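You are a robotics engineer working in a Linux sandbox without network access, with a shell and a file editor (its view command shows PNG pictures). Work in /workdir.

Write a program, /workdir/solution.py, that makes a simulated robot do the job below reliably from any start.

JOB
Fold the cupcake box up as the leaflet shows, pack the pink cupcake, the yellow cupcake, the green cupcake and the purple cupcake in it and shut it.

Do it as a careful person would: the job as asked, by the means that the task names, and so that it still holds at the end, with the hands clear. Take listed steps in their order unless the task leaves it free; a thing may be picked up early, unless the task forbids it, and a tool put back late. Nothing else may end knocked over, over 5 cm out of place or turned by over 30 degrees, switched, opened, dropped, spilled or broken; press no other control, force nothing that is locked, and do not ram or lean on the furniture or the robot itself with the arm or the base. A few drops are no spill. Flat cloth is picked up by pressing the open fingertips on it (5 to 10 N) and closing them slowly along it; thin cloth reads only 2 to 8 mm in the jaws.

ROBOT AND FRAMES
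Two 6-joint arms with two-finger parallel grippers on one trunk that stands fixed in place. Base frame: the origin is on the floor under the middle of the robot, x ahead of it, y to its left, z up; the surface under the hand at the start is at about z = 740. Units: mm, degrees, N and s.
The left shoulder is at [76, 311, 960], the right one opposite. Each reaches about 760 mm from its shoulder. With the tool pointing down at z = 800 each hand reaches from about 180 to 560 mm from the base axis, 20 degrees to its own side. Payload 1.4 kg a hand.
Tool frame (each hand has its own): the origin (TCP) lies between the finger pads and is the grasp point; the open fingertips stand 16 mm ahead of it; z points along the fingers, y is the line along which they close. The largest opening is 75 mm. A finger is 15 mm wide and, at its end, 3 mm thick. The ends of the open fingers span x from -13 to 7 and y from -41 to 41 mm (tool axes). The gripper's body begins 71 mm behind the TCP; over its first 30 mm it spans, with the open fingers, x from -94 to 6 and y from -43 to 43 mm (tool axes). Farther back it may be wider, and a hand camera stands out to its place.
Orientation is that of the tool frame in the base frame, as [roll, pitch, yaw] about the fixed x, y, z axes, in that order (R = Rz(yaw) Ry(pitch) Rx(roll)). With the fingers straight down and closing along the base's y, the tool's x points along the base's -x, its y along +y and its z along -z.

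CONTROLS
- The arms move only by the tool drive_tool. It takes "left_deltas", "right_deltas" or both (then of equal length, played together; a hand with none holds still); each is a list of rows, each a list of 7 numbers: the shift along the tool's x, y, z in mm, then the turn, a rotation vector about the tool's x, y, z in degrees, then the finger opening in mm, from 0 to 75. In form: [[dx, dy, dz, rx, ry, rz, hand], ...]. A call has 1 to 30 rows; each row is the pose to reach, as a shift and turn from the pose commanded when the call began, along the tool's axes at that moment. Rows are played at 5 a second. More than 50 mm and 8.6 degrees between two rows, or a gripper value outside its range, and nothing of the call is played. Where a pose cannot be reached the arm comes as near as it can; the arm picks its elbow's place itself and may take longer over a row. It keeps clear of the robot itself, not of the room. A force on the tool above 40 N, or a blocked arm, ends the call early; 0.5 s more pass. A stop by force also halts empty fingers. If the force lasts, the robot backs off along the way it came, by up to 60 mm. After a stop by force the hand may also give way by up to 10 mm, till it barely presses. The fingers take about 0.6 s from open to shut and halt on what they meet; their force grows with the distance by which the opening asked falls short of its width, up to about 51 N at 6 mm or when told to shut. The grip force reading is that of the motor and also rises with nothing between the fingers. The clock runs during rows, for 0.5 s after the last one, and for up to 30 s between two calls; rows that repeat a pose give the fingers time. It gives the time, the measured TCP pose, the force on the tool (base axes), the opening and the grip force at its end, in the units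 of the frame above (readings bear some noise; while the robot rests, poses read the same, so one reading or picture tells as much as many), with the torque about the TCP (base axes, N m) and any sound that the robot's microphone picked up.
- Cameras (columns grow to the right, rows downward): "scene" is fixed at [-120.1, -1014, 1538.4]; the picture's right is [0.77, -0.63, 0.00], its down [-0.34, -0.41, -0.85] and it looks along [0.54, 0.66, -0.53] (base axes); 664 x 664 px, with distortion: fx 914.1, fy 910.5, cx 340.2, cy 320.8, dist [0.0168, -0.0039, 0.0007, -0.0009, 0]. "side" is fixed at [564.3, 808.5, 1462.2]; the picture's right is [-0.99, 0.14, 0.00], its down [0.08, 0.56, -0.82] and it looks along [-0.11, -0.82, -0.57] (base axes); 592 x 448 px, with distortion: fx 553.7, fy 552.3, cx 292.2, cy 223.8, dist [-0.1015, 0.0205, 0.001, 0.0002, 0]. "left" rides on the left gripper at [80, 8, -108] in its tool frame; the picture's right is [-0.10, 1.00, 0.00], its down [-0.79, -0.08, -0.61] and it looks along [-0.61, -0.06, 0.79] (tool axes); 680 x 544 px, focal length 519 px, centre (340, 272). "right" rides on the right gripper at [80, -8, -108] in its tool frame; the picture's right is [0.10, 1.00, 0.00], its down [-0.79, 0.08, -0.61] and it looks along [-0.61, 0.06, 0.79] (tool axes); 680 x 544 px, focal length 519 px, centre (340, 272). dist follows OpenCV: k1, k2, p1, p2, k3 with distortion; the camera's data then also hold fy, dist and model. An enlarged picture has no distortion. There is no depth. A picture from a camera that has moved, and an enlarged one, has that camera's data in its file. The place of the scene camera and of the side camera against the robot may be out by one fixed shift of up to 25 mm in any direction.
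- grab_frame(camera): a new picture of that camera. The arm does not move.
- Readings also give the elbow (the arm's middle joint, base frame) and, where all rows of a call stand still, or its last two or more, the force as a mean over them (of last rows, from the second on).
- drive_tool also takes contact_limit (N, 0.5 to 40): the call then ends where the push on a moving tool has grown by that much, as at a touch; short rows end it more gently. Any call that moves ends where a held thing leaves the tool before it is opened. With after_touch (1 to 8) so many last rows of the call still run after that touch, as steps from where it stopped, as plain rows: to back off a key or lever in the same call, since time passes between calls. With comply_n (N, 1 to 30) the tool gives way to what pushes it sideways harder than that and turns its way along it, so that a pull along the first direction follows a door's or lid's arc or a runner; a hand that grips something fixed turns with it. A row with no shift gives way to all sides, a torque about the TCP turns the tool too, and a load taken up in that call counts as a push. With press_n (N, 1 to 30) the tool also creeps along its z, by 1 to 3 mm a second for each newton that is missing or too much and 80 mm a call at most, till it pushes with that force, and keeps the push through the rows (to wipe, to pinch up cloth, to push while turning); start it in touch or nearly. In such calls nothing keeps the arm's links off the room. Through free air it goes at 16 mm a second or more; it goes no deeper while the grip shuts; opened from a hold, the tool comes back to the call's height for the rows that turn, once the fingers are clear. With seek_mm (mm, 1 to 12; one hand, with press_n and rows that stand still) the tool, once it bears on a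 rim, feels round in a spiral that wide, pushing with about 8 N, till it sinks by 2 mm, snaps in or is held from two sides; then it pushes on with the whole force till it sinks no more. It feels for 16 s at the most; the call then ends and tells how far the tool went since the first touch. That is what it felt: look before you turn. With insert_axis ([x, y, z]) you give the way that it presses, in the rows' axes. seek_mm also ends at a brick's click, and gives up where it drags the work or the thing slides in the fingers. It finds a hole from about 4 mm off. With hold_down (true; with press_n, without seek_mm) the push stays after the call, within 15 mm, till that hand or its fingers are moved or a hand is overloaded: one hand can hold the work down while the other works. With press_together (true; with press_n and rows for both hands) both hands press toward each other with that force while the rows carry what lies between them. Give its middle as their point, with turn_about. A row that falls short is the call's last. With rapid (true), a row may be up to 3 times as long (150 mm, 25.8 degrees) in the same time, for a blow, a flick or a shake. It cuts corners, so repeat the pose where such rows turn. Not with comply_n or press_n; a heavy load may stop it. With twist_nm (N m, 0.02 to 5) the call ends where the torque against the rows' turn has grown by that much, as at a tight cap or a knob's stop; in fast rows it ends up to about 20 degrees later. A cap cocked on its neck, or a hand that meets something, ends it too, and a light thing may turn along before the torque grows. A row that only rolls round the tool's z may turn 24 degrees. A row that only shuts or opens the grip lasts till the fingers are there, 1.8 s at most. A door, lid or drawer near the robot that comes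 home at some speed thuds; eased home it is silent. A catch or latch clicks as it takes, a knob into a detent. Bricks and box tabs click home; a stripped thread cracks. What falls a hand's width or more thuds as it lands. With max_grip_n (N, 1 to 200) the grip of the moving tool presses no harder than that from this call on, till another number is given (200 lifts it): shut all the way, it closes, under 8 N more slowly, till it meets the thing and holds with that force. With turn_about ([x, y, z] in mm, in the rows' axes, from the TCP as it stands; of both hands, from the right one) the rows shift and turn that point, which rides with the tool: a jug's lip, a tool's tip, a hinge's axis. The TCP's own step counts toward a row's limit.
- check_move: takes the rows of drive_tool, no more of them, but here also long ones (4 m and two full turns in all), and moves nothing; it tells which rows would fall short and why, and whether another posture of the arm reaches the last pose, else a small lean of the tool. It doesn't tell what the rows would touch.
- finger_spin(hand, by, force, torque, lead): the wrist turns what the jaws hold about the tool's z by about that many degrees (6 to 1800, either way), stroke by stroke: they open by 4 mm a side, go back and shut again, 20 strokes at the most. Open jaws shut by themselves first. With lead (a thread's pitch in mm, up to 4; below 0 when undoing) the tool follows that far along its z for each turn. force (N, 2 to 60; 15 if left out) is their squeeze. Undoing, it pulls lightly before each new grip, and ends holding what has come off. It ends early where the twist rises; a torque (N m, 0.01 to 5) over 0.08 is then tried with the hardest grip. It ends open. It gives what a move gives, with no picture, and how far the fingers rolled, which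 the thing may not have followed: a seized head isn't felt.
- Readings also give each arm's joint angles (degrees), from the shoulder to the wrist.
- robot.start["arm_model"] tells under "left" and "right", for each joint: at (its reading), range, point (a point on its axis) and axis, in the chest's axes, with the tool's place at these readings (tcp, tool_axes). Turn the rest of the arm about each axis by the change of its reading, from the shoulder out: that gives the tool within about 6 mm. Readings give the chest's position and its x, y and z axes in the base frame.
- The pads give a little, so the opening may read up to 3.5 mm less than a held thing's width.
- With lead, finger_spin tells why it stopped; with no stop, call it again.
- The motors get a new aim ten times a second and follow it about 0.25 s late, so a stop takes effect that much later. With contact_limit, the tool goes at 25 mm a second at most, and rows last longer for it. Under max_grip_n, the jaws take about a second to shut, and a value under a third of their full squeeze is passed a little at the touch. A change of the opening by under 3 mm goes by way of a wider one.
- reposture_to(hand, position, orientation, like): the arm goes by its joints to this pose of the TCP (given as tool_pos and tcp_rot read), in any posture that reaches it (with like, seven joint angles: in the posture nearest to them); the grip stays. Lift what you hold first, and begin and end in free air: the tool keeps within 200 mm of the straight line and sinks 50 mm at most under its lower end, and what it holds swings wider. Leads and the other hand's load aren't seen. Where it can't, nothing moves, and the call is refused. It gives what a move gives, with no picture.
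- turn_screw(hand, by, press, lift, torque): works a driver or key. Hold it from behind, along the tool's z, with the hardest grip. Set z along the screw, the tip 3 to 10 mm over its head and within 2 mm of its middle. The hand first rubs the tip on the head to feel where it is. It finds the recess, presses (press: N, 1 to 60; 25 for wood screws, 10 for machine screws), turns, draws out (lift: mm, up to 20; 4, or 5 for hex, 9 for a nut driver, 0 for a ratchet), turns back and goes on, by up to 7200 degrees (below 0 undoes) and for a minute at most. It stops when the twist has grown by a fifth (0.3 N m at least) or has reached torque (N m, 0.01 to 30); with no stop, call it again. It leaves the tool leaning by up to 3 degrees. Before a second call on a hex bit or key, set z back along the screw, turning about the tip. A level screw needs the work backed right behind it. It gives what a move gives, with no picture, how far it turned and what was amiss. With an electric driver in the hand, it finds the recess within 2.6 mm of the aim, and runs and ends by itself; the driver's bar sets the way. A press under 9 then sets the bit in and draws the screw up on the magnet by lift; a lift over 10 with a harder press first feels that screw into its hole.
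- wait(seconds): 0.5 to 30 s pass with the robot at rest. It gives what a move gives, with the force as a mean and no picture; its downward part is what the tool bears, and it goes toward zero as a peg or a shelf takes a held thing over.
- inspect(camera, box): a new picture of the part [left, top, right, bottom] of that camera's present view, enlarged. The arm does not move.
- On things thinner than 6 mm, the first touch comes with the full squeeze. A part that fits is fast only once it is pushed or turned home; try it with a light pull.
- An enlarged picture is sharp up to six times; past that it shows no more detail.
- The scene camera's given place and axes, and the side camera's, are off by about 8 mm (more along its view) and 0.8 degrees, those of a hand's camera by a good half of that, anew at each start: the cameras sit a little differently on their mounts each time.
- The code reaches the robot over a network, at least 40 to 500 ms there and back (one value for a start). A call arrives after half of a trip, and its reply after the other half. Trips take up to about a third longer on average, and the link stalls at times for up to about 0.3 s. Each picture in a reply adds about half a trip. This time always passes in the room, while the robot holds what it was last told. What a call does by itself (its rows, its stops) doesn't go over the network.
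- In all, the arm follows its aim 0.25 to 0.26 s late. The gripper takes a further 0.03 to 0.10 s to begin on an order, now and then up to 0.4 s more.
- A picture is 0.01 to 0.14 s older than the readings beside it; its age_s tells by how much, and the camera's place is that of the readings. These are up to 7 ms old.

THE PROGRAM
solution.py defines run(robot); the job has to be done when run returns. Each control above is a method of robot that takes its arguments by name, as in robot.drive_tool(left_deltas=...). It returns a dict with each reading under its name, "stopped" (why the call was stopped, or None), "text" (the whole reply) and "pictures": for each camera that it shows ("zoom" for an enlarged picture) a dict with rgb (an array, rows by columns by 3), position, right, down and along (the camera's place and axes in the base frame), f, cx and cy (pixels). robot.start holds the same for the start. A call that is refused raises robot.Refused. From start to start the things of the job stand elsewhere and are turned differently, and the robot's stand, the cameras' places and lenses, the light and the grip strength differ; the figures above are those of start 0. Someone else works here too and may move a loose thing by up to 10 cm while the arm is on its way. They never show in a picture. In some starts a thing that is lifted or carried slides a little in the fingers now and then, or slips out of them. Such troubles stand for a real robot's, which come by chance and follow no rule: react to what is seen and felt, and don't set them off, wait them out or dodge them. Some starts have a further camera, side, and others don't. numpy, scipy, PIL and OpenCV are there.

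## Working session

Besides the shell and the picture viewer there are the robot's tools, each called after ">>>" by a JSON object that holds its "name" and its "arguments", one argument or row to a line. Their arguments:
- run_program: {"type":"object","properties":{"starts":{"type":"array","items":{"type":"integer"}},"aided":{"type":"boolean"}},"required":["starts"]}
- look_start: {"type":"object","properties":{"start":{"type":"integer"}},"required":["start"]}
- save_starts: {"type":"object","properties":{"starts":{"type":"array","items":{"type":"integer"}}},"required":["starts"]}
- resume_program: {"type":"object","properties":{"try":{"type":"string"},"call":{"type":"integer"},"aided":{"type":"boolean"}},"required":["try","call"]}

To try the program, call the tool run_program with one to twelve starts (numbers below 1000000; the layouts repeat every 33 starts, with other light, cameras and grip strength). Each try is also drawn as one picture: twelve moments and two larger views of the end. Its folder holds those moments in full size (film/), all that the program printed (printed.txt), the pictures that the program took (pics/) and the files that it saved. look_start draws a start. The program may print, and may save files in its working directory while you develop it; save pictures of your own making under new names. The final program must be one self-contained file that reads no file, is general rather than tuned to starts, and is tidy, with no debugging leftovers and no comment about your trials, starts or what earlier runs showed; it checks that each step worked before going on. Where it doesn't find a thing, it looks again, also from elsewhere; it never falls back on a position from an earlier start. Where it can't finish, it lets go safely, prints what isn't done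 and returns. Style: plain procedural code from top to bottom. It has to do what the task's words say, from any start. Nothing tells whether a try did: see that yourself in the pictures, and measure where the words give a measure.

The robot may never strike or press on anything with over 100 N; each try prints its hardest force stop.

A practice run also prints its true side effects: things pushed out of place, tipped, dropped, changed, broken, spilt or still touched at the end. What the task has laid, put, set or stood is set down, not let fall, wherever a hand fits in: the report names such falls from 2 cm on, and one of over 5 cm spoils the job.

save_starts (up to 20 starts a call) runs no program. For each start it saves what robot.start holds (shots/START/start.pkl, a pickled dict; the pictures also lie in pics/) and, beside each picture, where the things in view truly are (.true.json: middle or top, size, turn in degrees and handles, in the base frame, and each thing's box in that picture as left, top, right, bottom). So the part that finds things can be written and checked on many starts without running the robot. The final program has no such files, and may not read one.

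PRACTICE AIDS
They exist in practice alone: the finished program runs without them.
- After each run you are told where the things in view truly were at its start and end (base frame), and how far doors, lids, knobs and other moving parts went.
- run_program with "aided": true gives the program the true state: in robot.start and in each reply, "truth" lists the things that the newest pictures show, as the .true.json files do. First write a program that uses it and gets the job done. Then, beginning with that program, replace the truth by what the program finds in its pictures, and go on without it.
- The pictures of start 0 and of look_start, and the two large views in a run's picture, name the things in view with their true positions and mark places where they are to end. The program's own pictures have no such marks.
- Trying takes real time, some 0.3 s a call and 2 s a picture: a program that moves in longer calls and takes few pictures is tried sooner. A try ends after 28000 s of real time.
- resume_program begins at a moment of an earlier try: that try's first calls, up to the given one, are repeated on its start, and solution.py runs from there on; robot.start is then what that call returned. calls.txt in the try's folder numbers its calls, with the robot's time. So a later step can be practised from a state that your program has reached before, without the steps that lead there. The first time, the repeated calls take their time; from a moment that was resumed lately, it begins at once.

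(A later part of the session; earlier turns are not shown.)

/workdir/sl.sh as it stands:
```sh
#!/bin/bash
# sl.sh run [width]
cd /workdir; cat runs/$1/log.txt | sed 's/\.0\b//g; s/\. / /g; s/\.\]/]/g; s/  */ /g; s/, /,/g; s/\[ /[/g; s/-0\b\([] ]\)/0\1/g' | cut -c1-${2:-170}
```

>>> {"name": "run_program", "arguments": {
  "starts": [0,4,5,11,16,2,3,14],
  "aided": true
}}

```text
start 0: the program ran to its end; ended at 2283 s after 844 calls; force stops 0; side effects: none; picture: runs/088_start0/film.png
truly, at the start (base frame, mm): cupcake box middle [473.0, -168.0, 741.0], turned -163.0 degrees; pink cupcake middle [511.0, 173.0, 761.0], turned -126.0 degrees; cupcake box inside top [473.0, -170.0, 743.0], turned -163.0 degrees; yellow cupcake middle [498.0, 83.0, 761.0], turned -34.0 degrees; green cupcake middle [591.0, 31.0, 761.0], turned -16.0 degrees; purple cupcake middle [621.0, 151.0, 761.0], turned -171.0 degrees; cupcake box right front ear middle [343.0, -94.0, 741.0], turned to -0.0 degrees (shut 90.0, open 0.0); cupcake box right side middle [374.0, -198.0, 741.0], turned to -0.0 degrees (shut 90.0, open 0.0); cupcake box front wall middle [442.0, -64.0, 741.0], turned to -0.0 degrees (shut 90.0, open 0.0); cupcake box wall top middle [433.0, -36.0, 741.0], turned to -0.0 degrees (shut 90.0, open 0.0); cupcake box inner wall middle [425.0, -8.0, 741.0], turned to -0.0 degrees (shut 90.0, open 0.0); cupcake box right back ear middle [405.0, -301.0, 741.0], turned to 0.0 degrees (shut 90.0, open 0.0); cupcake box back wall middle [504.0, -272.0, 741.0], turned to -0.0 degrees (shut 90.0, open 0.0); cupcake box left front ear middle [541.0, -36.0, 741.0], turned to -0.0 degrees (shut 90.0, open 0.0); cupcake box left side middle [572.0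, -139.0, 741.0], turned to -0.0 degrees (shut 90.0, open 0.0); cupcake box right lid wing middle [445.0, -400.0, 741.0], turned to 0.0 degrees (shut 90.0, open 0.0)
truly, at the end (base frame, mm): cupcake box middle [466.0, 40.0, 741.0], turned 163.0 degrees; pink cupcake middle [444.0, 74.0, 764.0], turned -128.0 degrees; cupcake box inside top [466.0, 38.0, 743.0], turned 163.0 degrees; yellow cupcake middle [505.0, 54.0, 764.0], turned -89.0 degrees; green cupcake middle [485.0, -8.0, 764.0], turned 23.0 degrees; purple cupcake middle [427.0, 11.0, 764.0], turned -65.0 degrees; cupcake box lid flap middle [415.0, -129.0, 937.0], turned to 49.7 degrees (shut 90.0, open 0.0); cupcake box right lid wing middle [356.0, -68.0, 860.0], turned to 85.2 degrees (shut 90.0, open 0.0); cupcake box lid middle [422.0, -106.0, 848.0], turned to 19.5 degrees (shut 90.0, open 0.0); cupcake box left lid wing middle [494.0, -110.0, 860.0], turned to 95.2 degrees (shut 90.0, open 0.0); cupcake box right front ear middle [445.0, 128.0, 768.0], turned to 89.6 degrees (shut 90.0, open 0.0); cupcake box wall top middle [489.0, 115.0, 794.0], turned to 91.2 degrees (shut 90.0, open 0.0); cupcake box right side middle [394.0, 62.0, 768.0], turned to 90.7 degrees (shut 90.0, open 0.0); cupcake box front wall middle [490.0, 118.0, 768.0], turned to 89.5 degrees (shut 90.0, open 0.0); cupcake box inner wall middle [488.0, 111.0, 768.0], turned to 88.0 degrees (shut 90.0, open 0.0)
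truly, parts that move: cupcake box right front ear turns from 90 (shut) to 0 (open) degrees: -0 at the start, -38.8 to 151.7 on the way, 89.6 at the end; cupcake box right side turns from 90 (shut) to 0 (open) degrees: -0 at the start, -0 to 151.3 on the way, 90.7 at the end; cupcake box front wall turns from 90 (shut) to 0 (open) degrees: -0 at the start, -1.6 to 90.5 on the way, 89.5 at the end; cupcake box wall top turns from 90 (shut) to 0 (open) degrees: -0 at the start, -0.3 to 97.7 on the way, 91.2 at the end; cupcake box inner wall turns from 90 (shut) to 0 (open) degrees: -0 at the start, -0 to 108.8 on the way, 88 at the end; cupcake box right back ear turns from 90 (shut) to 0 (open) degrees: 0 at the start, -39.2 to 146.4 on the way, 87.6 at the end; cupcake box back wall turns from 90 (shut) to 0 (open) degrees: -0 at the start, -0 to 90.5 on the way, 44.9 at the end; cupcake box left front ear turns from 90 (shut) to 0 (open) degrees: -0 at the start, -29.3 to 153 on the way, 89.6 at the end

start 4: the program ran to its end; ended at 2057 s after 741 calls; force stops 2, the hardest at 40 N; side effects: none; picture: runs/088_start4/film.png
truly, at the start (base frame, mm): cupcake box middle [532.0, -214.0, 741.0], turned 167.0 degrees; pink cupcake middle [487.0, 117.0, 761.0], turned 62.0 degrees; cupcake box inside top [532.0, -215.0, 743.0], turned 167.0 degrees; yellow cupcake middle [640.0, 244.0, 761.0], turned 156.0 degrees; green cupcake middle [624.0, 85.0, 761.0], turned 104.0 degrees; purple cupcake middle [463.0, 33.0, 761.0], turned 130.0 degrees; cupcake box right front ear middle [455.0, -86.0, 741.0], turned to -0.0 degrees (shut 90.0, open 0.0); cupcake box right side middle [432.0, -191.0, 741.0], turned to -0.0 degrees (shut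 90.0, open 0.0); cupcake box right back ear middle [408.0, -296.0, 741.0], turned to 0.0 degrees (shut 90.0, open 0.0); cupcake box inner wall middle [569.0, -50.0, 741.0], turned to -0.0 degrees (shut 90.0, open 0.0); cupcake box wall top middle [563.0, -79.0, 741.0], turned to -0.0 degrees (shut 90.0, open 0.0); cupcake box front wall middle [556.0, -108.0, 741.0], turned to -0.0 degrees (shut 90.0, open 0.0); cupcake box back wall middle [509.0, -319.0, 741.0], turned to -0.0 degrees (shut 90.0, open 0.0); cupcake box right lid wing middle [395.0, -403.0, 741.0], turned to 0.0 degrees (shut 90.0, open 0.0)
truly, at the end (base frame, mm): cupcake box middle [498.0, -77.0, 741.0], turned 17.0 degrees; pink cupcake middle [486.0, 341.0, 761.0], turned 11.0 degrees; cupcake box inside top [498.0, -75.0, 743.0], turned 17.0 degrees; yellow cupcake middle [559.0, 343.0, 761.0], turned 156.0 degrees; green cupcake middle [581.0, 265.0, 761.0], turned 115.0 degrees; purple cupcake middle [509.0, 262.0, 761.0], turned 60.0 degrees; cupcake box lid flap middle [413.0, 209.0, 785.0], turned to 46.3 degrees (shut 90.0, open 0.0); cupcake box left lid wing middle [371.0, 104.0, 775.0], turned to 94.9 degrees (shut 90.0, open 0.0); cupcake box left front ear middle [476.0, -165.0, 767.0], turned to 89.6 degrees (shut 90.0, open 0.0); cupcake box lid middle [438.0, 125.0, 754.0], turned to 9.6 degrees (shut 90.0, open 0.0); cupcake box right lid wing middle [506.0, 145.0, 775.0], turned to 92.5 degrees (shut 90.0, open 0.0); cupcake box wall top middle [521.0, -152.0, 795.0], turned to 89.5 degrees (shut 90.0, open 0.0); cupcake box left side middle [426.0, -98.0, 768.0], turned to 91.4 degrees (shut 90.0, open 0.0); cupcake box front wall middle [522.0, -155.0, 768.0], turned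 to 89.5 degrees (shut 90.0, open 0.0); cupcake box inner wall middle [520.0, -148.0, 768.0], turned to 89.7 degrees (shut 90.0, open 0.0); cupcake box right front ear middle [566.0, -138.0, 768.0], turned to 89.6 degrees (shut 90.0, open 0.0)
truly, parts that move: cupcake box right front ear turns from 90 (shut) to 0 (open) degrees: -0 at the start, -55.7 to 152.5 on the way, 89.6 at the end; cupcake box right side turns from 90 (shut) to 0 (open) degrees: -0 at the start, -0.1 to 156.4 on the way, 89.1 at the end; cupcake box right back ear turns from 90 (shut) to 0 (open) degrees: 0 at the start, -56 to 149 on the way, 76 at the end; cupcake box inner wall turns from 90 (shut) to 0 (open) degrees: -0 at the start, -0 to 109.5 on the way, 89.7 at the end; cupcake box wall top turns from 90 (shut) to 0 (open) degrees: -0 at the start, -0.2 to 97.2 on the way, 89.5 at the end; cupcake box front wall turns from 90 (shut) to 0 (open) degrees: -0 at the start, -3.7 to 90.1 on the way, 89.5 at the end; cupcake box back wall turns from 90 (shut) to 0 (open) degrees: -0 at the start, -6.4 to 16.1 on the way, 0 at the end; cupcake box right lid wing turns from 90 (shut) to 0 (open) degrees: 0 at the start, -0.1 to 155.6 on the way, 92.5 at the end
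Trying again: an arm was held up: stopped in row 2 (right hand): the force on the tool passed its limit at 40 N (the readings are from after the stop); the commanded pose is now the measured one
Trying again: an arm was held up: stopped in row 6 (right hand): the force on the tool passed its limit at 40 N (the readings are from after the stop); the commanded pose is now the measured one
Trying again: there is no room to work on the box
Trying again: there is no room to work on the box
Trying again: there is no room to work on the box
Trying again: there is no room to work on the box

start 5: the program ran to its end; ended at 2422 s after 955 calls; force stops 1, the hardest at 40 N; side effects: none; picture: runs/088_start5/film.png
truly, at the start (base frame, mm): cupcake box middle [370.0, -254.0, 741.0], turned 121.0 degrees; pink cupcake middle [360.0, 31.0, 761.0], turned 31.0 degrees; cupcake box inside top [368.0, -255.0, 743.0], turned 121.0 degrees; yellow cupcake middle [566.0, 182.0, 761.0], turned 70.0 degrees; green cupcake middle [521.0, 47.0, 761.0], turned -130.0 degrees; purple cupcake middle [704.0, -49.0, 761.0], turned 96.0 degrees; cupcake box right side middle [316.0, -166.0, 741.0], turned to -0.0 degrees (shut 90.0, open 0.0); cupcake box right back ear middle [224.0, -222.0, 741.0], turned to 0.0 degrees (shut 90.0, open 0.0); cupcake box back wall middle [277.0, -311.0, 741.0], turned to -0.0 degrees (shut 90.0, open 0.0); cupcake box right front ear middle [408.0, -110.0, 741.0], turned to -0.0 degrees (shut 90.0, open 0.0); cupcake box front wall middle [462.0, -198.0, 741.0], turned to -0.0 degrees (shut 90.0, open 0.0); cupcake box right lid wing middle [138.0, -287.0, 741.0], turned to 0.0 degrees (shut 90.0, open 0.0); cupcake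 box wall top middle [488.0, -182.0, 741.0], turned to -0.0 degrees (shut 90.0, open 0.0); cupcake box lid middle [189.0, -364.0, 741.0], turned to 0.0 degrees (shut 90.0, open 0.0); cupcake box left side middle [424.0, -342.0, 741.0], turned to -0.0 degrees (shut 90.0, open 0.0); cupcake box left back ear middle [332.0, -398.0, 741.0], turned to 0.0 degrees (shut 90.0, open 0.0)
truly, at the end (base frame, mm): cupcake box middle [377.0, 49.0, 741.0], turned 168.0 degrees; pink cupcake middle [338.0, 16.0, 764.0], turned 103.0 degrees; cupcake box inside top [377.0, 47.0, 743.0], turned 168.0 degrees; yellow cupcake middle [363.0, 74.0, 764.0], turned -37.0 degrees; green cupcake middle [404.0, 54.0, 764.0], turned 3.0 degrees; purple cupcake middle [398.0, -4.0, 764.0], turned -51.0 degrees; leaflet middle [464.0, -524.0, 873.0], turned -143.0 degrees; cupcake box wall top middle [394.0, 126.0, 794.0], turned to 93.2 degrees (shut 90.0, open 0.0); cupcake box back wall middle [360.0, -32.0, 768.0], turned to 87.8 degrees (shut 90.0, open 0.0); cupcake box left back ear middle [406.0, -38.0, 767.0], turned to 89.5 degrees (shut 90.0, open 0.0); cupcake box right back ear middle [315.0, -18.0, 767.0], turned to 89.5 degrees (shut 90.0, open 0.0); cupcake box front wall middle [394.0, 129.0, 768.0], turned to 89.5 degrees (shut 90.0, open 0.0); cupcake box inner wall middle [393.0, 122.0, 768.0], turned to 86.0 degrees (shut 90.0, open 0.0); cupcake box lid flap middle [392.0, 117.0, 766.0], turned to 85.1 degrees (shut 90.0, open 0.0); cupcake box right side middle [303.0, 65.0, 768.0], turned to 91.1 degrees (shut 90.0, open 0.0); cupcake box right lid wing middle [308.0, 59.0, 771.0], turned to 97.1 degrees (shut 90.0, open 0.0)
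truly, parts that move: cupcake box right side turns from 90 (shut) to 0 (open) degrees: -0 at the start, -0 to 149.9 on the way, 91.1 at the end; cupcake box right back ear turns from 90 (shut) to 0 (open) degrees: 0 at the start, -33.2 to 152.3 on the way, 89.5 at the end; cupcake box back wall turns from 90 (shut) to 0 (open) degrees: -0 at the start, -0 to 90.5 on the way, 87.8 at the end; cupcake box right front ear turns from 90 (shut) to 0 (open) degrees: -0 at the start, -32.7 to 150.5 on the way, 89.6 at the end; cupcake box front wall turns from 90 (shut) to 0 (open) degrees: -0 at the start, -3.7 to 90.3 on the way, 89.5 at the end; cupcake box right lid wing turns from 90 (shut) to 0 (open) degrees: 0 at the start, 0 to 163.8 on the way, 97.1 at the end; cupcake box wall top turns from 90 (shut) to 0 (open) degrees: -0 at the start, -0.4 to 97.4 on the way, 93.2 at the end; cupcake box lid turns from 90 (shut) to 0 (open) degrees: 0 at the start, -2.2 to 94.7 on the way, 94.7 at the end
Trying again: an arm was held up: stopped in row 2 (left hand): the force on the tool passed its limit at 40 N (the readings are from after the stop); the commanded pose is now the measured one

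start 11: the program ran to its end; ended at 2089 s after 830 calls; force stops 0; side effects: none; picture: runs/088_start11/film.png
truly, at the start (base frame, mm): cupcake box middle [463.0, -190.0, 741.0], turned -46.0 degrees; pink cupcake middle [566.0, 160.0, 761.0], turned -176.0 degrees; cupcake box inside top [464.0, -188.0, 743.0], turned -46.0 degrees; yellow cupcake middle [456.0, 47.0, 761.0], turned -109.0 degrees; green cupcake middle [460.0, 240.0, 761.0], turned 98.0 degrees; purple cupcake middle [745.0, 196.0, 761.0], turned 23.0 degrees; cupcake box left front ear middle [314.0, -189.0, 741.0], turned to -0.0 degrees (shut 90.0, open 0.0); cupcake box left side middle [392.0, -115.0, 741.0], turned to -0.0 degrees (shut 90.0, open 0.0); cupcake box left back ear middle [470.0, -41.0, 741.0], turned to 0.0 degrees (shut 90.0, open 0.0); cupcake box left lid wing middle [555.0, 25.0, 741.0], turned to 0.0 degrees (shut 90.0, open 0.0); cupcake box front wall middle [385.0, -264.0, 741.0], turned to -0.0 degrees (shut 90.0, open 0.0); cupcake box wall top middle [363.0, -285.0, 741.0], turned to -0.0 degrees (shut 90.0, open 0.0); cupcake box inner wall middle [342.0, -305.0, 741.0], turned to 0.0 degrees (shut 90.0, open 0.0); cupcake box back wall middle [542.0, -115.0, 741.0], turned to -0.0 degrees (shut 90.0, open 0.0); cupcake box lid middle [616.0, -44.0, 741.0], turned to 0.0 degrees (shut 90.0, open 0.0); cupcake box lid flap middle [688.0, 24.0, 741.0], turned to 0.0 degrees (shut 90.0, open 0.0)
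truly, at the end (base frame, mm): cupcake box middle [442.0, -61.0, 741.0], turned 150.0 degrees; pink cupcake middle [487.0, -55.0, 764.0], turned -83.0 degrees; cupcake box inside top [441.0, -63.0, 743.0], turned 150.0 degrees; yellow cupcake middle [454.0, -114.0, 764.0], turned -95.0 degrees; green cupcake middle [429.0, -29.0, 764.0], turned 140.0 degrees; purple cupcake middle [400.0, -79.0, 764.0], turned 144.0 degrees; cupcake box back wall middle [400.0, -133.0, 768.0], turned to 87.8 degrees (shut 90.0, open 0.0); cupcake box right back ear middle [362.0, -106.0, 767.0], turned to 89.5 degrees (shut 90.0, open 0.0); cupcake box left back ear middle [443.0, -153.0, 767.0], turned to 89.5 degrees (shut 90.0, open 0.0); cupcake box right front ear middle [441.0, 30.0, 767.0], turned to 89.6 degrees (shut 90.0, open 0.0); cupcake box lid middle [438.0, -67.0, 791.0], turned to 94.6 degrees (shut 90.0, open 0.0); cupcake box wall top middle [481.0, 7.0, 795.0], turned to 88.3 degrees (shut 90.0, open 0.0)
truly, parts that move: cupcake box left front ear turns from 90 (shut) to 0 (open) degrees: -0 at the start, -43.4 to 153 on the way, 89.6 at the end; cupcake box left side turns from 90 (shut) to 0 (open) degrees: -0 at the start, -0 to 152.8 on the way, 91.4 at the end; cupcake box left back ear turns from 90 (shut) to 0 (open) degrees: 0 at the start, -43.8 to 148 on the way, 89.5 at the end; cupcake box left lid wing turns from 90 (shut) to 0 (open) degrees: 0 at the start, 0 to 160 on the way, 91.5 at the end; cupcake box front wall turns from 90 (shut) to 0 (open) degrees: -0 at the start, -2.2 to 90.2 on the way, 89.5 at the end; cupcake box wall top turns from 90 (shut) to 0 (open) degrees: -0 at the start, -0.2 to 97.9 on the way, 88.3 at the end; cupcake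 box inner wall turns from 90 (shut) to 0 (open) degrees: 0 at the start, -0.1 to 114.3 on the way, 90.9 at the end; cupcake box back wall turns from 90 (shut) to 0 (open) degrees: -0 at the start, -2.6 to 90.5 on the way, 87.8 at the end

start 16: the program ran to its end; ended at 321 s after 153 calls; force stops 0; side effects: none; picture: runs/088_start16/film.png
truly, at the start (base frame, mm): cupcake box middle [340.0, -202.0, 741.0], turned -57.0 degrees; pink cupcake middle [680.0, 144.0, 761.0], turned 165.0 degrees; cupcake box inside top [341.0, -201.0, 743.0], turned -57.0 degrees; yellow cupcake middle [366.0, 39.0, 761.0], turned 138.0 degrees; green cupcake middle [558.0, 85.0, 761.0], turned -34.0 degrees; purple cupcake middle [708.0, 2.0, 761.0], turned 148.0 degrees; cupcake box right side middle [397.0, -288.0, 741.0], turned to -0.0 degrees (shut 90.0, open 0.0); cupcake box right front ear middle [307.0, -347.0, 741.0], turned to -0.0 degrees (shut 90.0, open 0.0); cupcake box front wall middle [250.0, -261.0, 741.0], turned to -0.0 degrees (shut 90.0, open 0.0); cupcake box right back ear middle [487.0, -228.0, 741.0], turned to 0.0 degrees (shut 90.0, open 0.0); cupcake box back wall middle [430.0, -142.0, 741.0], turned to -0.0 degrees (shut 90.0, open 0.0); cupcake box wall top middle [225.0, -278.0, 741.0], turned to -0.0 degrees (shut 90.0, open 0.0); cupcake box left side middle [283.0, -116.0, 741.0], turned to -0.0 degrees (shut 90.0, open 0.0); cupcake box inner wall middle [200.0, -294.0, 741.0], turned to -0.0 degrees (shut 90.0, open 0.0); cupcake box left front ear middle [194.0, -175.0, 741.0], turned to -0.0 degrees (shut 90.0, open 0.0); cupcake box left back ear middle [373.0, -56.0, 741.0], turned to 0.0 degrees (shut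 90.0, open 0.0)
truly, at the end (base frame, mm): cupcake box middle [421.0, -154.0, 742.0], turned -56.0 degrees; pink cupcake middle [571.0, 283.0, 761.0], turned 115.0 degrees; cupcake box inside top [422.0, -153.0, 743.0], turned -56.0 degrees; yellow cupcake middle [491.0, 219.0, 761.0], turned 168.0 degrees; green cupcake middle [570.0, 200.0, 761.0], turned -54.0 degrees; purple cupcake middle [741.0, 21.0, 761.0], turned 146.0 degrees; cupcake box inner wall middle [282.0, -247.0, 742.0], turned to 0.1 degrees (shut 90.0, open 0.0); cupcake box wall top middle [306.0, -231.0, 742.0], turned to 0.1 degrees (shut 90.0, open 0.0); cupcake box front wall middle [331.0, -214.0, 742.0], turned to -0.0 degrees (shut 90.0, open 0.0); cupcake box right front ear middle [389.0, -300.0, 742.0], turned to 0.1 degrees (shut 90.0, open 0.0); cupcake box left front ear middle [274.0, -128.0, 742.0], turned to 0.1 degrees (shut 90.0, open 0.0); leaflet middle [500.0, -518.0, 873.0], turned -131.0 degrees; cupcake box right side middle [478.0, -240.0, 742.0], turned to 0.1 degrees (shut 90.0, open 0.0)
truly, parts that move: cupcake box right side turns from 90 (shut) to 0 (open) degrees: -0 at the start, -0 to 0.2 on the way, 0.1 at the end; cupcake box right front ear turns from 90 (shut) to 0 (open) degrees: -0 at the start, -0 to 0.1 on the way, 0.1 at the end; cupcake box front wall turns from 90 (shut) to 0 (open) degrees: -0 at the start, -0 to -0 on the way, -0 at the end; cupcake box right back ear turns from 90 (shut) to 0 (open) degrees: 0 at the start, 0 to 0.1 on the way, 0.1 at the end; cupcake box back wall turns from 90 (shut) to 0 (open) degrees: -0 at the start, -0.3 to -0 on the way, -0 at the end; cupcake box wall top turns from 90 (shut) to 0 (open) degrees: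 -0 at the start, -0 to 0.1 on the way, 0.1 at the end; cupcake box left side turns from 90 (shut) to 0 (open) degrees: -0 at the start, -0 to 0.1 on the way, 0.1 at the end; cupcake box inner wall turns from 90 (shut) to 0 (open) degrees: -0 at the start, -0 to 0.1 on the way, 0.1 at the end
Trying again: an arm was held up: stopped in row 24 (right hand): the arm was blocked; the commanded pose is now the measured one
Trying again: an arm was held up: stopped in row 1 (right hand): the arm was blocked (hand on something outside); the commanded pose is now the measured one
Trying again: the purple cupcake is not in the hand
Trying again: the purple cupcake is not in the hand

start 2: the program ran to its end; ended at 2657 s after 959 calls; force stops 0; side effects: none; picture: runs/088_start2/film.png
truly, at the start (base frame, mm): cupcake box middle [401.0, -193.0, 741.0], turned 148.0 degrees; pink cupcake middle [380.0, 91.0, 761.0], turned -113.0 degrees; cupcake box inside top [400.0, -195.0, 743.0], turned 148.0 degrees; yellow cupcake middle [308.0, 167.0, 761.0], turned 30.0 degrees; green cupcake middle [492.0, 58.0, 761.0], turned -20.0 degrees; purple cupcake middle [455.0, 141.0, 761.0], turned -132.0 degrees; cupcake box right side middle [313.0, -138.0, 741.0], turned to -0.0 degrees (shut 90.0, open 0.0); cupcake box right back ear middle [256.0, -229.0, 741.0], turned to 0.0 degrees (shut 90.0, open 0.0); cupcake box right front ear middle [371.0, -47.0, 741.0], turned to -0.0 degrees (shut 90.0, open 0.0); cupcake box back wall middle [343.0, -285.0, 741.0], turned to -0.0 degrees (shut 90.0, open 0.0); cupcake box front wall middle [458.0, -102.0, 741.0], turned to -0.0 degrees (shut 90.0, open 0.0); cupcake box wall top middle [474.0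, -76.0, 741.0], turned to -0.0 degrees (shut 90.0, open 0.0); cupcake box inner wall middle [490.0, -51.0, 741.0], turned to -0.0 degrees (shut 90.0, open 0.0); cupcake box right lid wing middle [208.0, -326.0, 741.0], turned to 0.0 degrees (shut 90.0, open 0.0); cupcake box left side middle [488.0, -248.0, 741.0], turned to -0.0 degrees (shut 90.0, open 0.0); cupcake box lid middle [288.0, -372.0, 741.0], turned to -0.0 degrees (shut 90.0, open 0.0)
truly, at the end (base frame, mm): cupcake box middle [393.0, -36.0, 741.0], turned -167.0 degrees; pink cupcake middle [374.0, -78.0, 764.0], turned -77.0 degrees; cupcake box inside top [393.0, -38.0, 743.0], turned -167.0 degrees; yellow cupcake middle [360.0, -16.0, 764.0], turned -60.0 degrees; green cupcake middle [437.0, -66.0, 764.0], turned -174.0 degrees; purple cupcake middle [419.0, -2.0, 764.0], turned 65.0 degrees; cupcake box right back ear middle [365.0, -123.0, 768.0], turned to 89.5 degrees (shut 90.0, open 0.0); cupcake box back wall middle [412.0, -117.0, 768.0], turned to 87.7 degrees (shut 90.0, open 0.0); cupcake box left back ear middle [456.0, -102.0, 767.0], turned to 89.5 degrees (shut 90.0, open 0.0); cupcake box lid middle [394.0, -43.0, 793.0], turned to 93.4 degrees (shut 90.0, open 0.0); cupcake box right lid wing middle [325.0, -57.0, 773.0], turned to 94.6 degrees (shut 90.0, open 0.0); cupcake box right side middle [319.0, -54.0, 768.0], turned to 90.3 degrees (shut 90.0, open 0.0); cupcake box left lid wing middle [462.0, -24.0, 773.0], turned to 94.1 degrees (shut 90.0, open 0.0); cupcake box left side middle [467.0, -19.0, 768.0], turned to 91.4 degrees (shut 90.0, open 0.0); cupcake box wall top middle [375.0, 40.0, 794.0], turned to 91.2 degrees (shut 90.0, open 0.0); cupcake box right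 front ear middle [329.0, 29.0, 768.0], turned to 89.6 degrees (shut 90.0, open 0.0)
truly, parts that move: cupcake box right side turns from 90 (shut) to 0 (open) degrees: -0 at the start, -0.1 to 147.6 on the way, 90.3 at the end; cupcake box right back ear turns from 90 (shut) to 0 (open) degrees: 0 at the start, -27.6 to 151.4 on the way, 89.5 at the end; cupcake box right front ear turns from 90 (shut) to 0 (open) degrees: -0 at the start, -27.2 to 151.4 on the way, 89.6 at the end; cupcake box back wall turns from 90 (shut) to 0 (open) degrees: -0 at the start, -1.1 to 90.5 on the way, 87.7 at the end; cupcake box front wall turns from 90 (shut) to 0 (open) degrees: -0 at the start, -3.2 to 90.5 on the way, 89.5 at the end; cupcake box wall top turns from 90 (shut) to 0 (open) degrees: -0 at the start, -0.2 to 96.1 on the way, 91.2 at the end; cupcake box inner wall turns from 90 (shut) to 0 (open) degrees: -0 at the start, -0.1 to 103.7 on the way, 88.3 at the end; cupcake box right lid wing turns from 90 (shut) to 0 (open) degrees: 0 at the start, -0.1 to 159.1 on the way, 94.6 at the end

start 3: the program ran to its end; ended at 2340 s after 854 calls; force stops 0; side effects: none; picture: runs/088_start3/film.png
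truly, at the start (base frame, mm): cupcake box middle [392.0, -222.0, 741.0], turned -179.0 degrees; pink cupcake middle [472.0, 23.0, 761.0], turned 79.0 degrees; cupcake box inside top [392.0, -223.0, 743.0], turned -179.0 degrees; yellow cupcake middle [594.0, 226.0, 761.0], turned -174.0 degrees; green cupcake middle [550.0, -39.0, 761.0], turned 129.0 degrees; purple cupcake middle [374.0, 137.0, 761.0], turned 163.0 degrees; cupcake box right front ear middle [287.0, -116.0, 741.0], turned to -0.0 degrees (shut 90.0, open 0.0); cupcake box right side middle [288.0, -223.0, 741.0], turned to -0.0 degrees (shut 90.0, open 0.0); cupcake box front wall middle [390.0, -113.0, 741.0], turned to -0.0 degrees (shut 90.0, open 0.0); cupcake box wall top middle [390.0, -83.0, 741.0], turned to -0.0 degrees (shut 90.0, open 0.0); cupcake box inner wall middle [389.0, -54.0, 741.0], turned to -0.0 degrees (shut 90.0, open 0.0); cupcake box right back ear middle [290.0, -331.0, 741.0], turned to 0.0 degrees (shut 90.0, open 0.0); cupcake box back wall middle [393.0, -330.0, 741.0], turned to -0.0 degrees (shut 90.0, open 0.0); cupcake box left front ear middle [493.0, -113.0, 741.0], turned to -0.0 degrees (shut 90.0, open 0.0); cupcake box left side middle [495.0, -220.0, 741.0], turned to -0.0 degrees (shut 90.0, open 0.0); cupcake box left back ear middle [496.0, -328.0, 741.0], turned to 0.0 degrees (shut 90.0, open 0.0)
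truly, at the end (base frame, mm): cupcake box middle [398.0, -82.0, 741.0], turned 165.0 degrees; pink cupcake middle [360.0, -110.0, 764.0], turned -100.0 degrees; cupcake box inside top [397.0, -84.0, 743.0], turned 165.0 degrees; yellow cupcake middle [376.0, -47.0, 764.0], turned -174.0 degrees; green cupcake middle [416.0, -125.0, 764.0], turned 139.0 degrees; purple cupcake middle [437.0, -66.0, 764.0], turned -146.0 degrees; cupcake box right back ear middle [333.0, -146.0, 767.0], turned to 89.5 degrees (shut 90.0, open 0.0); cupcake box back wall middle [376.0, -162.0, 768.0], turned to 87.8 degrees (shut 90.0, open 0.0); cupcake box left back ear middle [422.0, -170.0, 767.0], turned to 89.5 degrees (shut 90.0, open 0.0); cupcake box lid middle [396.0, -89.0, 791.0], turned to 94.7 degrees (shut 90.0, open 0.0); cupcake box right lid wing middle [329.0, -68.0, 771.0], turned to 96.2 degrees (shut 90.0, open 0.0); cupcake box right side middle [324.0, -62.0, 768.0], turned to 91.4 degrees (shut 90.0, open 0.0); cupcake box right front ear middle [373.0, 6.0, 767.0], turned to 89.6 degrees (shut 90.0, open 0.0); cupcake box wall top middle [418.0, -6.0, 795.0], turned to 88.5 degrees (shut 90.0, open 0.0); cupcake box left lid wing middle [465.0, -104.0, 771.0], turned to 93.6 degrees (shut 90.0, open 0.0); cupcake box left side middle [471.0, -101.0, 768.0], turned to 91.4 degrees (shut 90.0, open 0.0)
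truly, parts that move: cupcake box right front ear turns from 90 (shut) to 0 (open) degrees: -0 at the start, -41.1 to 152.8 on the way, 89.6 at the end; cupcake box right side turns from 90 (shut) to 0 (open) degrees: -0 at the start, -0 to 152 on the way, 91.4 at the end; cupcake box front wall turns from 90 (shut) to 0 (open) degrees: -0 at the start, -2.1 to 90 on the way, 89.5 at the end; cupcake box wall top turns from 90 (shut) to 0 (open) degrees: -0 at the start, -0.1 to 97.2 on the way, 88.5 at the end; cupcake box inner wall turns from 90 (shut) to 0 (open) degrees: -0 at the start, -0 to 110.8 on the way, 90.7 at the end; cupcake box right back ear turns from 90 (shut) to 0 (open) degrees: 0 at the start, -41.5 to 152.4 on the way, 89.5 at the end; cupcake box back wall turns from 90 (shut) to 0 (open) degrees: -0 at the start, -0 to 90.5 on the way, 87.8 at the end; cupcake box left front ear turns from 90 (shut) to 0 (open) degrees: -0 at the start, -38.5 to 152.7 on the way, 89.6 at the end

start 14: the program ran to its end; ended at 2585 s after 930 calls; force stops 0; side effects: mini cake on the floor; mini cake on the floor; mini cake on the floor; mini cake on the floor; picture: runs/088_start14/film.png
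truly, at the start (base frame, mm): cupcake box middle [387.0, -210.0, 741.0], turned 124.0 degrees; pink cupcake middle [539.0, 68.0, 761.0], turned 33.0 degrees; cupcake box inside top [385.0, -211.0, 743.0], turned 124.0 degrees; yellow cupcake middle [625.0, 101.0, 761.0], turned -80.0 degrees; green cupcake middle [453.0, 82.0, 761.0], turned -82.0 degrees; purple cupcake middle [594.0, 205.0, 761.0], turned 90.0 degrees; cupcake box right side middle [329.0, -124.0, 741.0], turned to -0.0 degrees (shut 90.0, open 0.0); cupcake box back wall middle [297.0, -271.0, 741.0], turned to -0.0 degrees (shut 90.0, open 0.0); cupcake box right back ear middle [240.0, -185.0, 741.0], turned to 0.0 degrees (shut 90.0, open 0.0); cupcake box front wall middle [476.0, -150.0, 741.0], turned to -0.0 degrees (shut 90.0, open 0.0); cupcake box right front ear middle [418.0, -65.0, 741.0], turned to -0.0 degrees (shut 90.0, open 0.0); cupcake box wall top middle [501.0, -133.0, 741.0], turned to -0.0 degrees (shut 90.0, open 0.0); cupcake box left side middle [444.0, -296.0, 741.0], turned to -0.0 degrees (shut 90.0, open 0.0); cupcake box inner wall middle [526.0, -116.0, 741.0], turned to -0.0 degrees (shut 90.0, open 0.0); cupcake box left back ear middle [355.0, -356.0, 741.0], turned to 0.0 degrees (shut 90.0, open 0.0); cupcake box left front ear middle [533.0, -235.0, 741.0], turned to -0.0 degrees (shut 90.0, open 0.0)
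truly, at the end (base frame, mm): cupcake box middle [254.0, 244.0, 92.0], turned -87.0 degrees; pink cupcake middle [268.0, 239.0, 18.0], turned -148.0 degrees; cupcake box inside top [251.0, 243.0, 92.0], turned -87.0 degrees; yellow cupcake middle [31.0, 254.0, 20.0], turned 34.0 degrees; green cupcake middle [411.0, 429.0, 18.0], turned 99.0 degrees; purple cupcake middle [254.0, 297.0, 21.0], turned -76.0 degrees; leaflet middle [530.0, -494.0, 873.0], turned -128.0 degrees
truly, parts that move: cupcake box right side turns from 90 (shut) to 0 (open) degrees: -0 at the start, -0 to 150.9 on the way, 91.4 at the end; cupcake box back wall turns from 90 (shut) to 0 (open) degrees: -0 at the start, -0 to 90.5 on the way, 11.6 at the end; cupcake box right back ear turns from 90 (shut) to 0 (open) degrees: 0 at the start, -37.8 to 152.5 on the way, 90 at the end; cupcake box front wall turns from 90 (shut) to 0 (open) degrees: -0 at the start, -2.4 to 90.5 on the way, 89.5 at the end; cupcake box right front ear turns from 90 (shut) to 0 (open) degrees: -0 at the start, -37.4 to 152.6 on the way, 90.5 at the end; cupcake box wall top turns from 90 (shut) to 0 (open) degrees: -0 at the start, -0.6 to 97.2 on the way, 87.9 at the end; cupcake box left side turns from 90 (shut) to 0 (open) degrees: -0 at the start, -0 to 152.4 on the way, 89.3 at the end; cupcake box inner wall turns from 90 (shut) to 0 (open) degrees: -0 at the start, -0.4 to 104.5 on the way, 91.3 at the end
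```

```bash
cd /workdir
for s in 0 14; do echo "--- $s"; ./sl.sh 088_start$s 190 | sed -n '/MARK 6/,$p' | head -42; done
```

```text
--- 0
MARK 6 call 800 t2183 {'drive_tool': (525,964),'grab_frame': (142,132),'inspect': (110,105),'wait': (23,93)} cpu 300
== shut_task () t2183
 place [439 -33 -196] -> [] 0.1s
 way right [5,6] margin 15
hold t2198 l [2 -92 48] e [-1 -1 3] F [0 1 0] w0 
over t2219 r [0 69 79] e [-2 -7 14] F [-1 -2 -5] w63 box(449,-19,741,163 t0) rbe=90 B=90 L=39 pi(427,16,764 t0) ye(488,-3,764 t0) gr(469,-64,764 t0) pu(411,-44,764 t0) 
reach t2222 l [7 -73 149] e [0 -2 -3] F [3 0 0] w0 rw=86 
tuck t2231 r [-1 85 76] e [-8 -11 22] F [-2 -3 -8] w60 l [12 -49 69] e [3 1 -4] F [-2 0 1] w0 box(460,3,741,164 t0) P=88 pi(438,38,764 t0) ye(499,20,764 t0) gr(480,-43,764 t0) pu(421,-24,764
press t2236 r [2 141 109] e [2 2 -5] F [1 0 0] w74 box(466,40,741,163 t0) B=68 P=50 L=25 pi(444,74,764 t0) ye(505,54,764 t0) gr(485,-8,764 t0) pu(427,11,764 t0) 
 fit q0.55 [] moved 69
 fit q0.62 [] moved 9
 fit q0.66 [] moved 1
 fit q0.65 [] moved 0
 fit q0.65 [] moved 0
 fit q0.66 [] moved 1
FAILED shut the box the box is not to be seen
end t2281 l [268 -187 353] e [1 -1 1] F [0 0 0] w75 r [95 365 359] e [0 -1 -1] F [0 1 0] w74 rbe=88 B=45 L=20 
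MARK end call 844 t2281 {'drive_tool': (545,1008),'grab_frame': (154,141),'inspect': (122,116),'wait': (23,93)} cpu 318
--- 14
MARK 6 call 883 t2463 {'drive_tool': (574,1062),'grab_frame': (161,165),'inspect': (124,133),'wait': (24,101)} cpu 329
== shut_task () t2463
 place [369 96 -150] -> [] 0.2s
 way right [7,0] margin 10
hold t2480 l [-3 -94 45] e [0 -1 -1] F [0 0 -1] w0 
over t2501 r [-4 74 79] e [-7 6 12] F [0 -2 -4] w62 box(368,99,741,-147 t0) B=90 F=90 L=39 pi(330,106,764 t0) ye(364,53,764 t0) gr(417,88,764 t0) pu(386,144,764 t0) 
reach t2505 l [-4 -82 150] e [1 -1 -1] F [-1 0 -1] w0 box(367,99,741,-147 t0) 
tuck t2513 r [41 147 40] e [14 5 -16] F [-2 0 0] w59 l [26 -4 70] e [1 1 -3] F [1 0 0] w0 box(350,180,642,-149 t76) B=12 L=9 rw=95 lw=85 pi(314,202,576 t77) ye(299,184,609 t94) gr(328,201,63
 ODD ['heard: thud,thud']
press t2519 r [214 137 109] e [2 -1 -6] F [0 1 1] w74 box(254,244,92,-87 t143) pi(235,207,18 t139) ye(31,254,20 t76) gr(195,326,18 t139) pu(254,297,21 t76) 
 fit q0.44 [] moved 699
 fit q-0.54 ['flap','right side','right back ear','right wing','left side','left back ear','left wing'] moved 617
 fit q-0.78 [] moved 65
 fit q-0.45 [] moved 614
 fit q-0.79 [] moved 51
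 fit q-0.45 [] moved 615
FAILED shut the box the box is not to be seen
end t2582 l [-58 -5 340] e [0 1 1] F [0 0 0] w75 r [521 77 272] e [1 -1 -1] F [1 1 1] w74 box(254,244,92,-87 t144) pi(268,239,18 t138) gr(410,428,18 t139) 
MARK end call 930 t2582 {'drive_tool': (597,1121),'grab_frame': (173,177),'inspect': (136,145),'wait': (24,101)} cpu 349
```

```bash
cd /workdir && for s in 088_start2 088_start3 088_start5 088_start11 084_start1 084_start7 084_start13; do echo "--- $s"; ./sl.sh $s 170 | sed -n '/MARK 6/,$p' | grep -m5 "^ way\|^over\|^tuck\|^press\|^look" | sed 's/pi(.*//'; done; for s in 0 14 2 3 5 11; do ./sl.sh 088_start$s 400 | sed -n '/== bend/,/MARK 6/p' | grep "^look" | sed 's/pi(.*//;s/[a-z][a-z]([0-9].*//' | cut -c1-110 | sed -n '1p;$p'; done
```

```text
--- 088_start2
 way left [1] margin 16
look n74 c931 t2571 
 way right [7,0] margin 11
over t2607 r [0 62 68] e [1 -1 1] F [-1 -1 -1] w63 box(393,-36,741,-165 t0) B=90 L=56 lbe=90 
tuck t2618 r [1 58 54] e [2 0 -1] F [-1 -1 -2] w60 l [5 -88 71] e [0 1 -3] F [1 0 0] w0 box(394,-36,741,-166 t0) B=87 L=86 P=92 ye(361,-15,764 t0) 
--- 088_start3
 way left [11] margin 16
look n65 c827 P~43(47) rw~92(97) t2257 
 way right [5,6] margin 13
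over t2290 r [-2 61 68] e [-1 -3 2] F [0 0 -2] w63 box(400,-79,741,165 t0) B=90 L=54 
tuck t2302 r [-3 57 55] e [-1 -4 1] F [1 1 -2] w59 l [2 -83 69] e [3 2 -5] F [1 0 0] w0 box(400,-77,741,165 t0) B=87 L=84 P=92 gr(419,-120,764 t0) pu(439,-62,764 t0) 
--- 088_start5
 way right [1,6] margin 12
over t2376 r [-1 58 63] e [1 1 -3] F [0 -1 -2] w62 box(375,44,741,165 t0) B=90 L=66 
tuck t2388 r [-1 57 53] e [-2 -1 -3] F [-1 -1 -2] w59 l [-5 -81 60] e [3 7 -13] F [-1 0 0] w0 box(377,49,741,168 t0) B=88 L=92 lbe=90 P=88 ye(363,75,764 t0) gr(404,54,764
press t2393 r [4 64 111] e [2 1 -4] F [0 0 0] w74 L=95 P=85 
look n73 c945 t2404 
--- 088_start11
 way left [10] margin 16
look n63 c802 t2010 
 way right [3,6] margin 6
over t2043 r [0 64 66] e [-2 -2 0] F [2 1 0] w63 box(446,-57,741,148 t0) lbe=90 B=90 L=55 
tuck t2055 r [-2 58 54] e [-4 -4 -1] F [-2 0 -2] w60 l [-3 -83 70] e [1 1 -3] F [0 -1 0] w0 box(445,-56,741,150 t0) B=87 L=85 P=92 
--- 084_start1
 way right [1,6] margin 11
over t2398 r [3 66 68] e [0 -1 1] F [0 -1 -1] w62 box(406,-18,741,148 t0) B=90 L=53 lbe=90 
tuck t2410 r [-1 58 56] e [-3 -5 0] F [0 0 -3] w60 l [-3 -82 70] e [2 2 -3] F [-1 0 0] w0 box(405,-16,741,150 t0) B=87 L=84 P=92 pu(444,-13,764 t0) 
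press t2416 r [2 68 113] e [-1 1 -2] F [0 -1 0] w74 box(405,-17,741,150 t0) L=95 P=85 
look n74 c936 t2427 
--- 084_start7
 way right [1,6] margin 11
over t2213 r [-1 63 66] e [-1 -1 0] F [0 -1 -2] w63 box(410,-36,741,149 t0) T=88 B=90 L=59 ye(418,-88,764 t0) 
tuck t2224 r [-1 59 54] e [-3 -3 -2] F [-1 -1 -2] w59 l [-2 -83 71] e [1 2 -2] F [3 1 1] w0 box(411,-33,741,151 t0) B=87 L=87 P=91 
press t2230 r [1 69 111] e [-1 1 -4] F [-1 0 1] w74 L=95 P=85 
look n75 c958 t2241 
--- 084_start13
 way left [11] margin 16
look n69 c861 t2126 
 way right [5,6] margin 13
over t2158 r [0 62 67] e [0 -2 2] F [0 0 -1] w62 box(402,-70,741,166 t0) B=90 lbe=90 L=55 ye(381,-35,764 t0) gr(439,-49,764 t0) 
tuck t2170 r [0 59 54] e [0 -3 0] F [0 0 -3] w60 l [-2 -83 70] e [1 2 -3] F [-2 0 0] w0 box(401,-68,741,167 t0) B=87 L=85 P=92 pu(424,-113,764 t0) 
look n54 c729 P~44(48) t2014 B=41 
look n63 c800 L~15(10) P~42(48) rbe~83(87) t2183 
look n59 c778 lbe~81(86) t2187 
look n70 c883 E[1 7 0] P~43(47) t2463 
look n63 c833 t2341 rbe=90 B=41 
look n73 c921 t2550 
look n53 c721 t2011 B=41 
look n64 c817 P~43(47) rw~92(97) t2238 
look n61 c809 t2088 B=41 
look n72 c927 t2344 
look n51 c687 t1748 
look n62 c792 t1990 
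```

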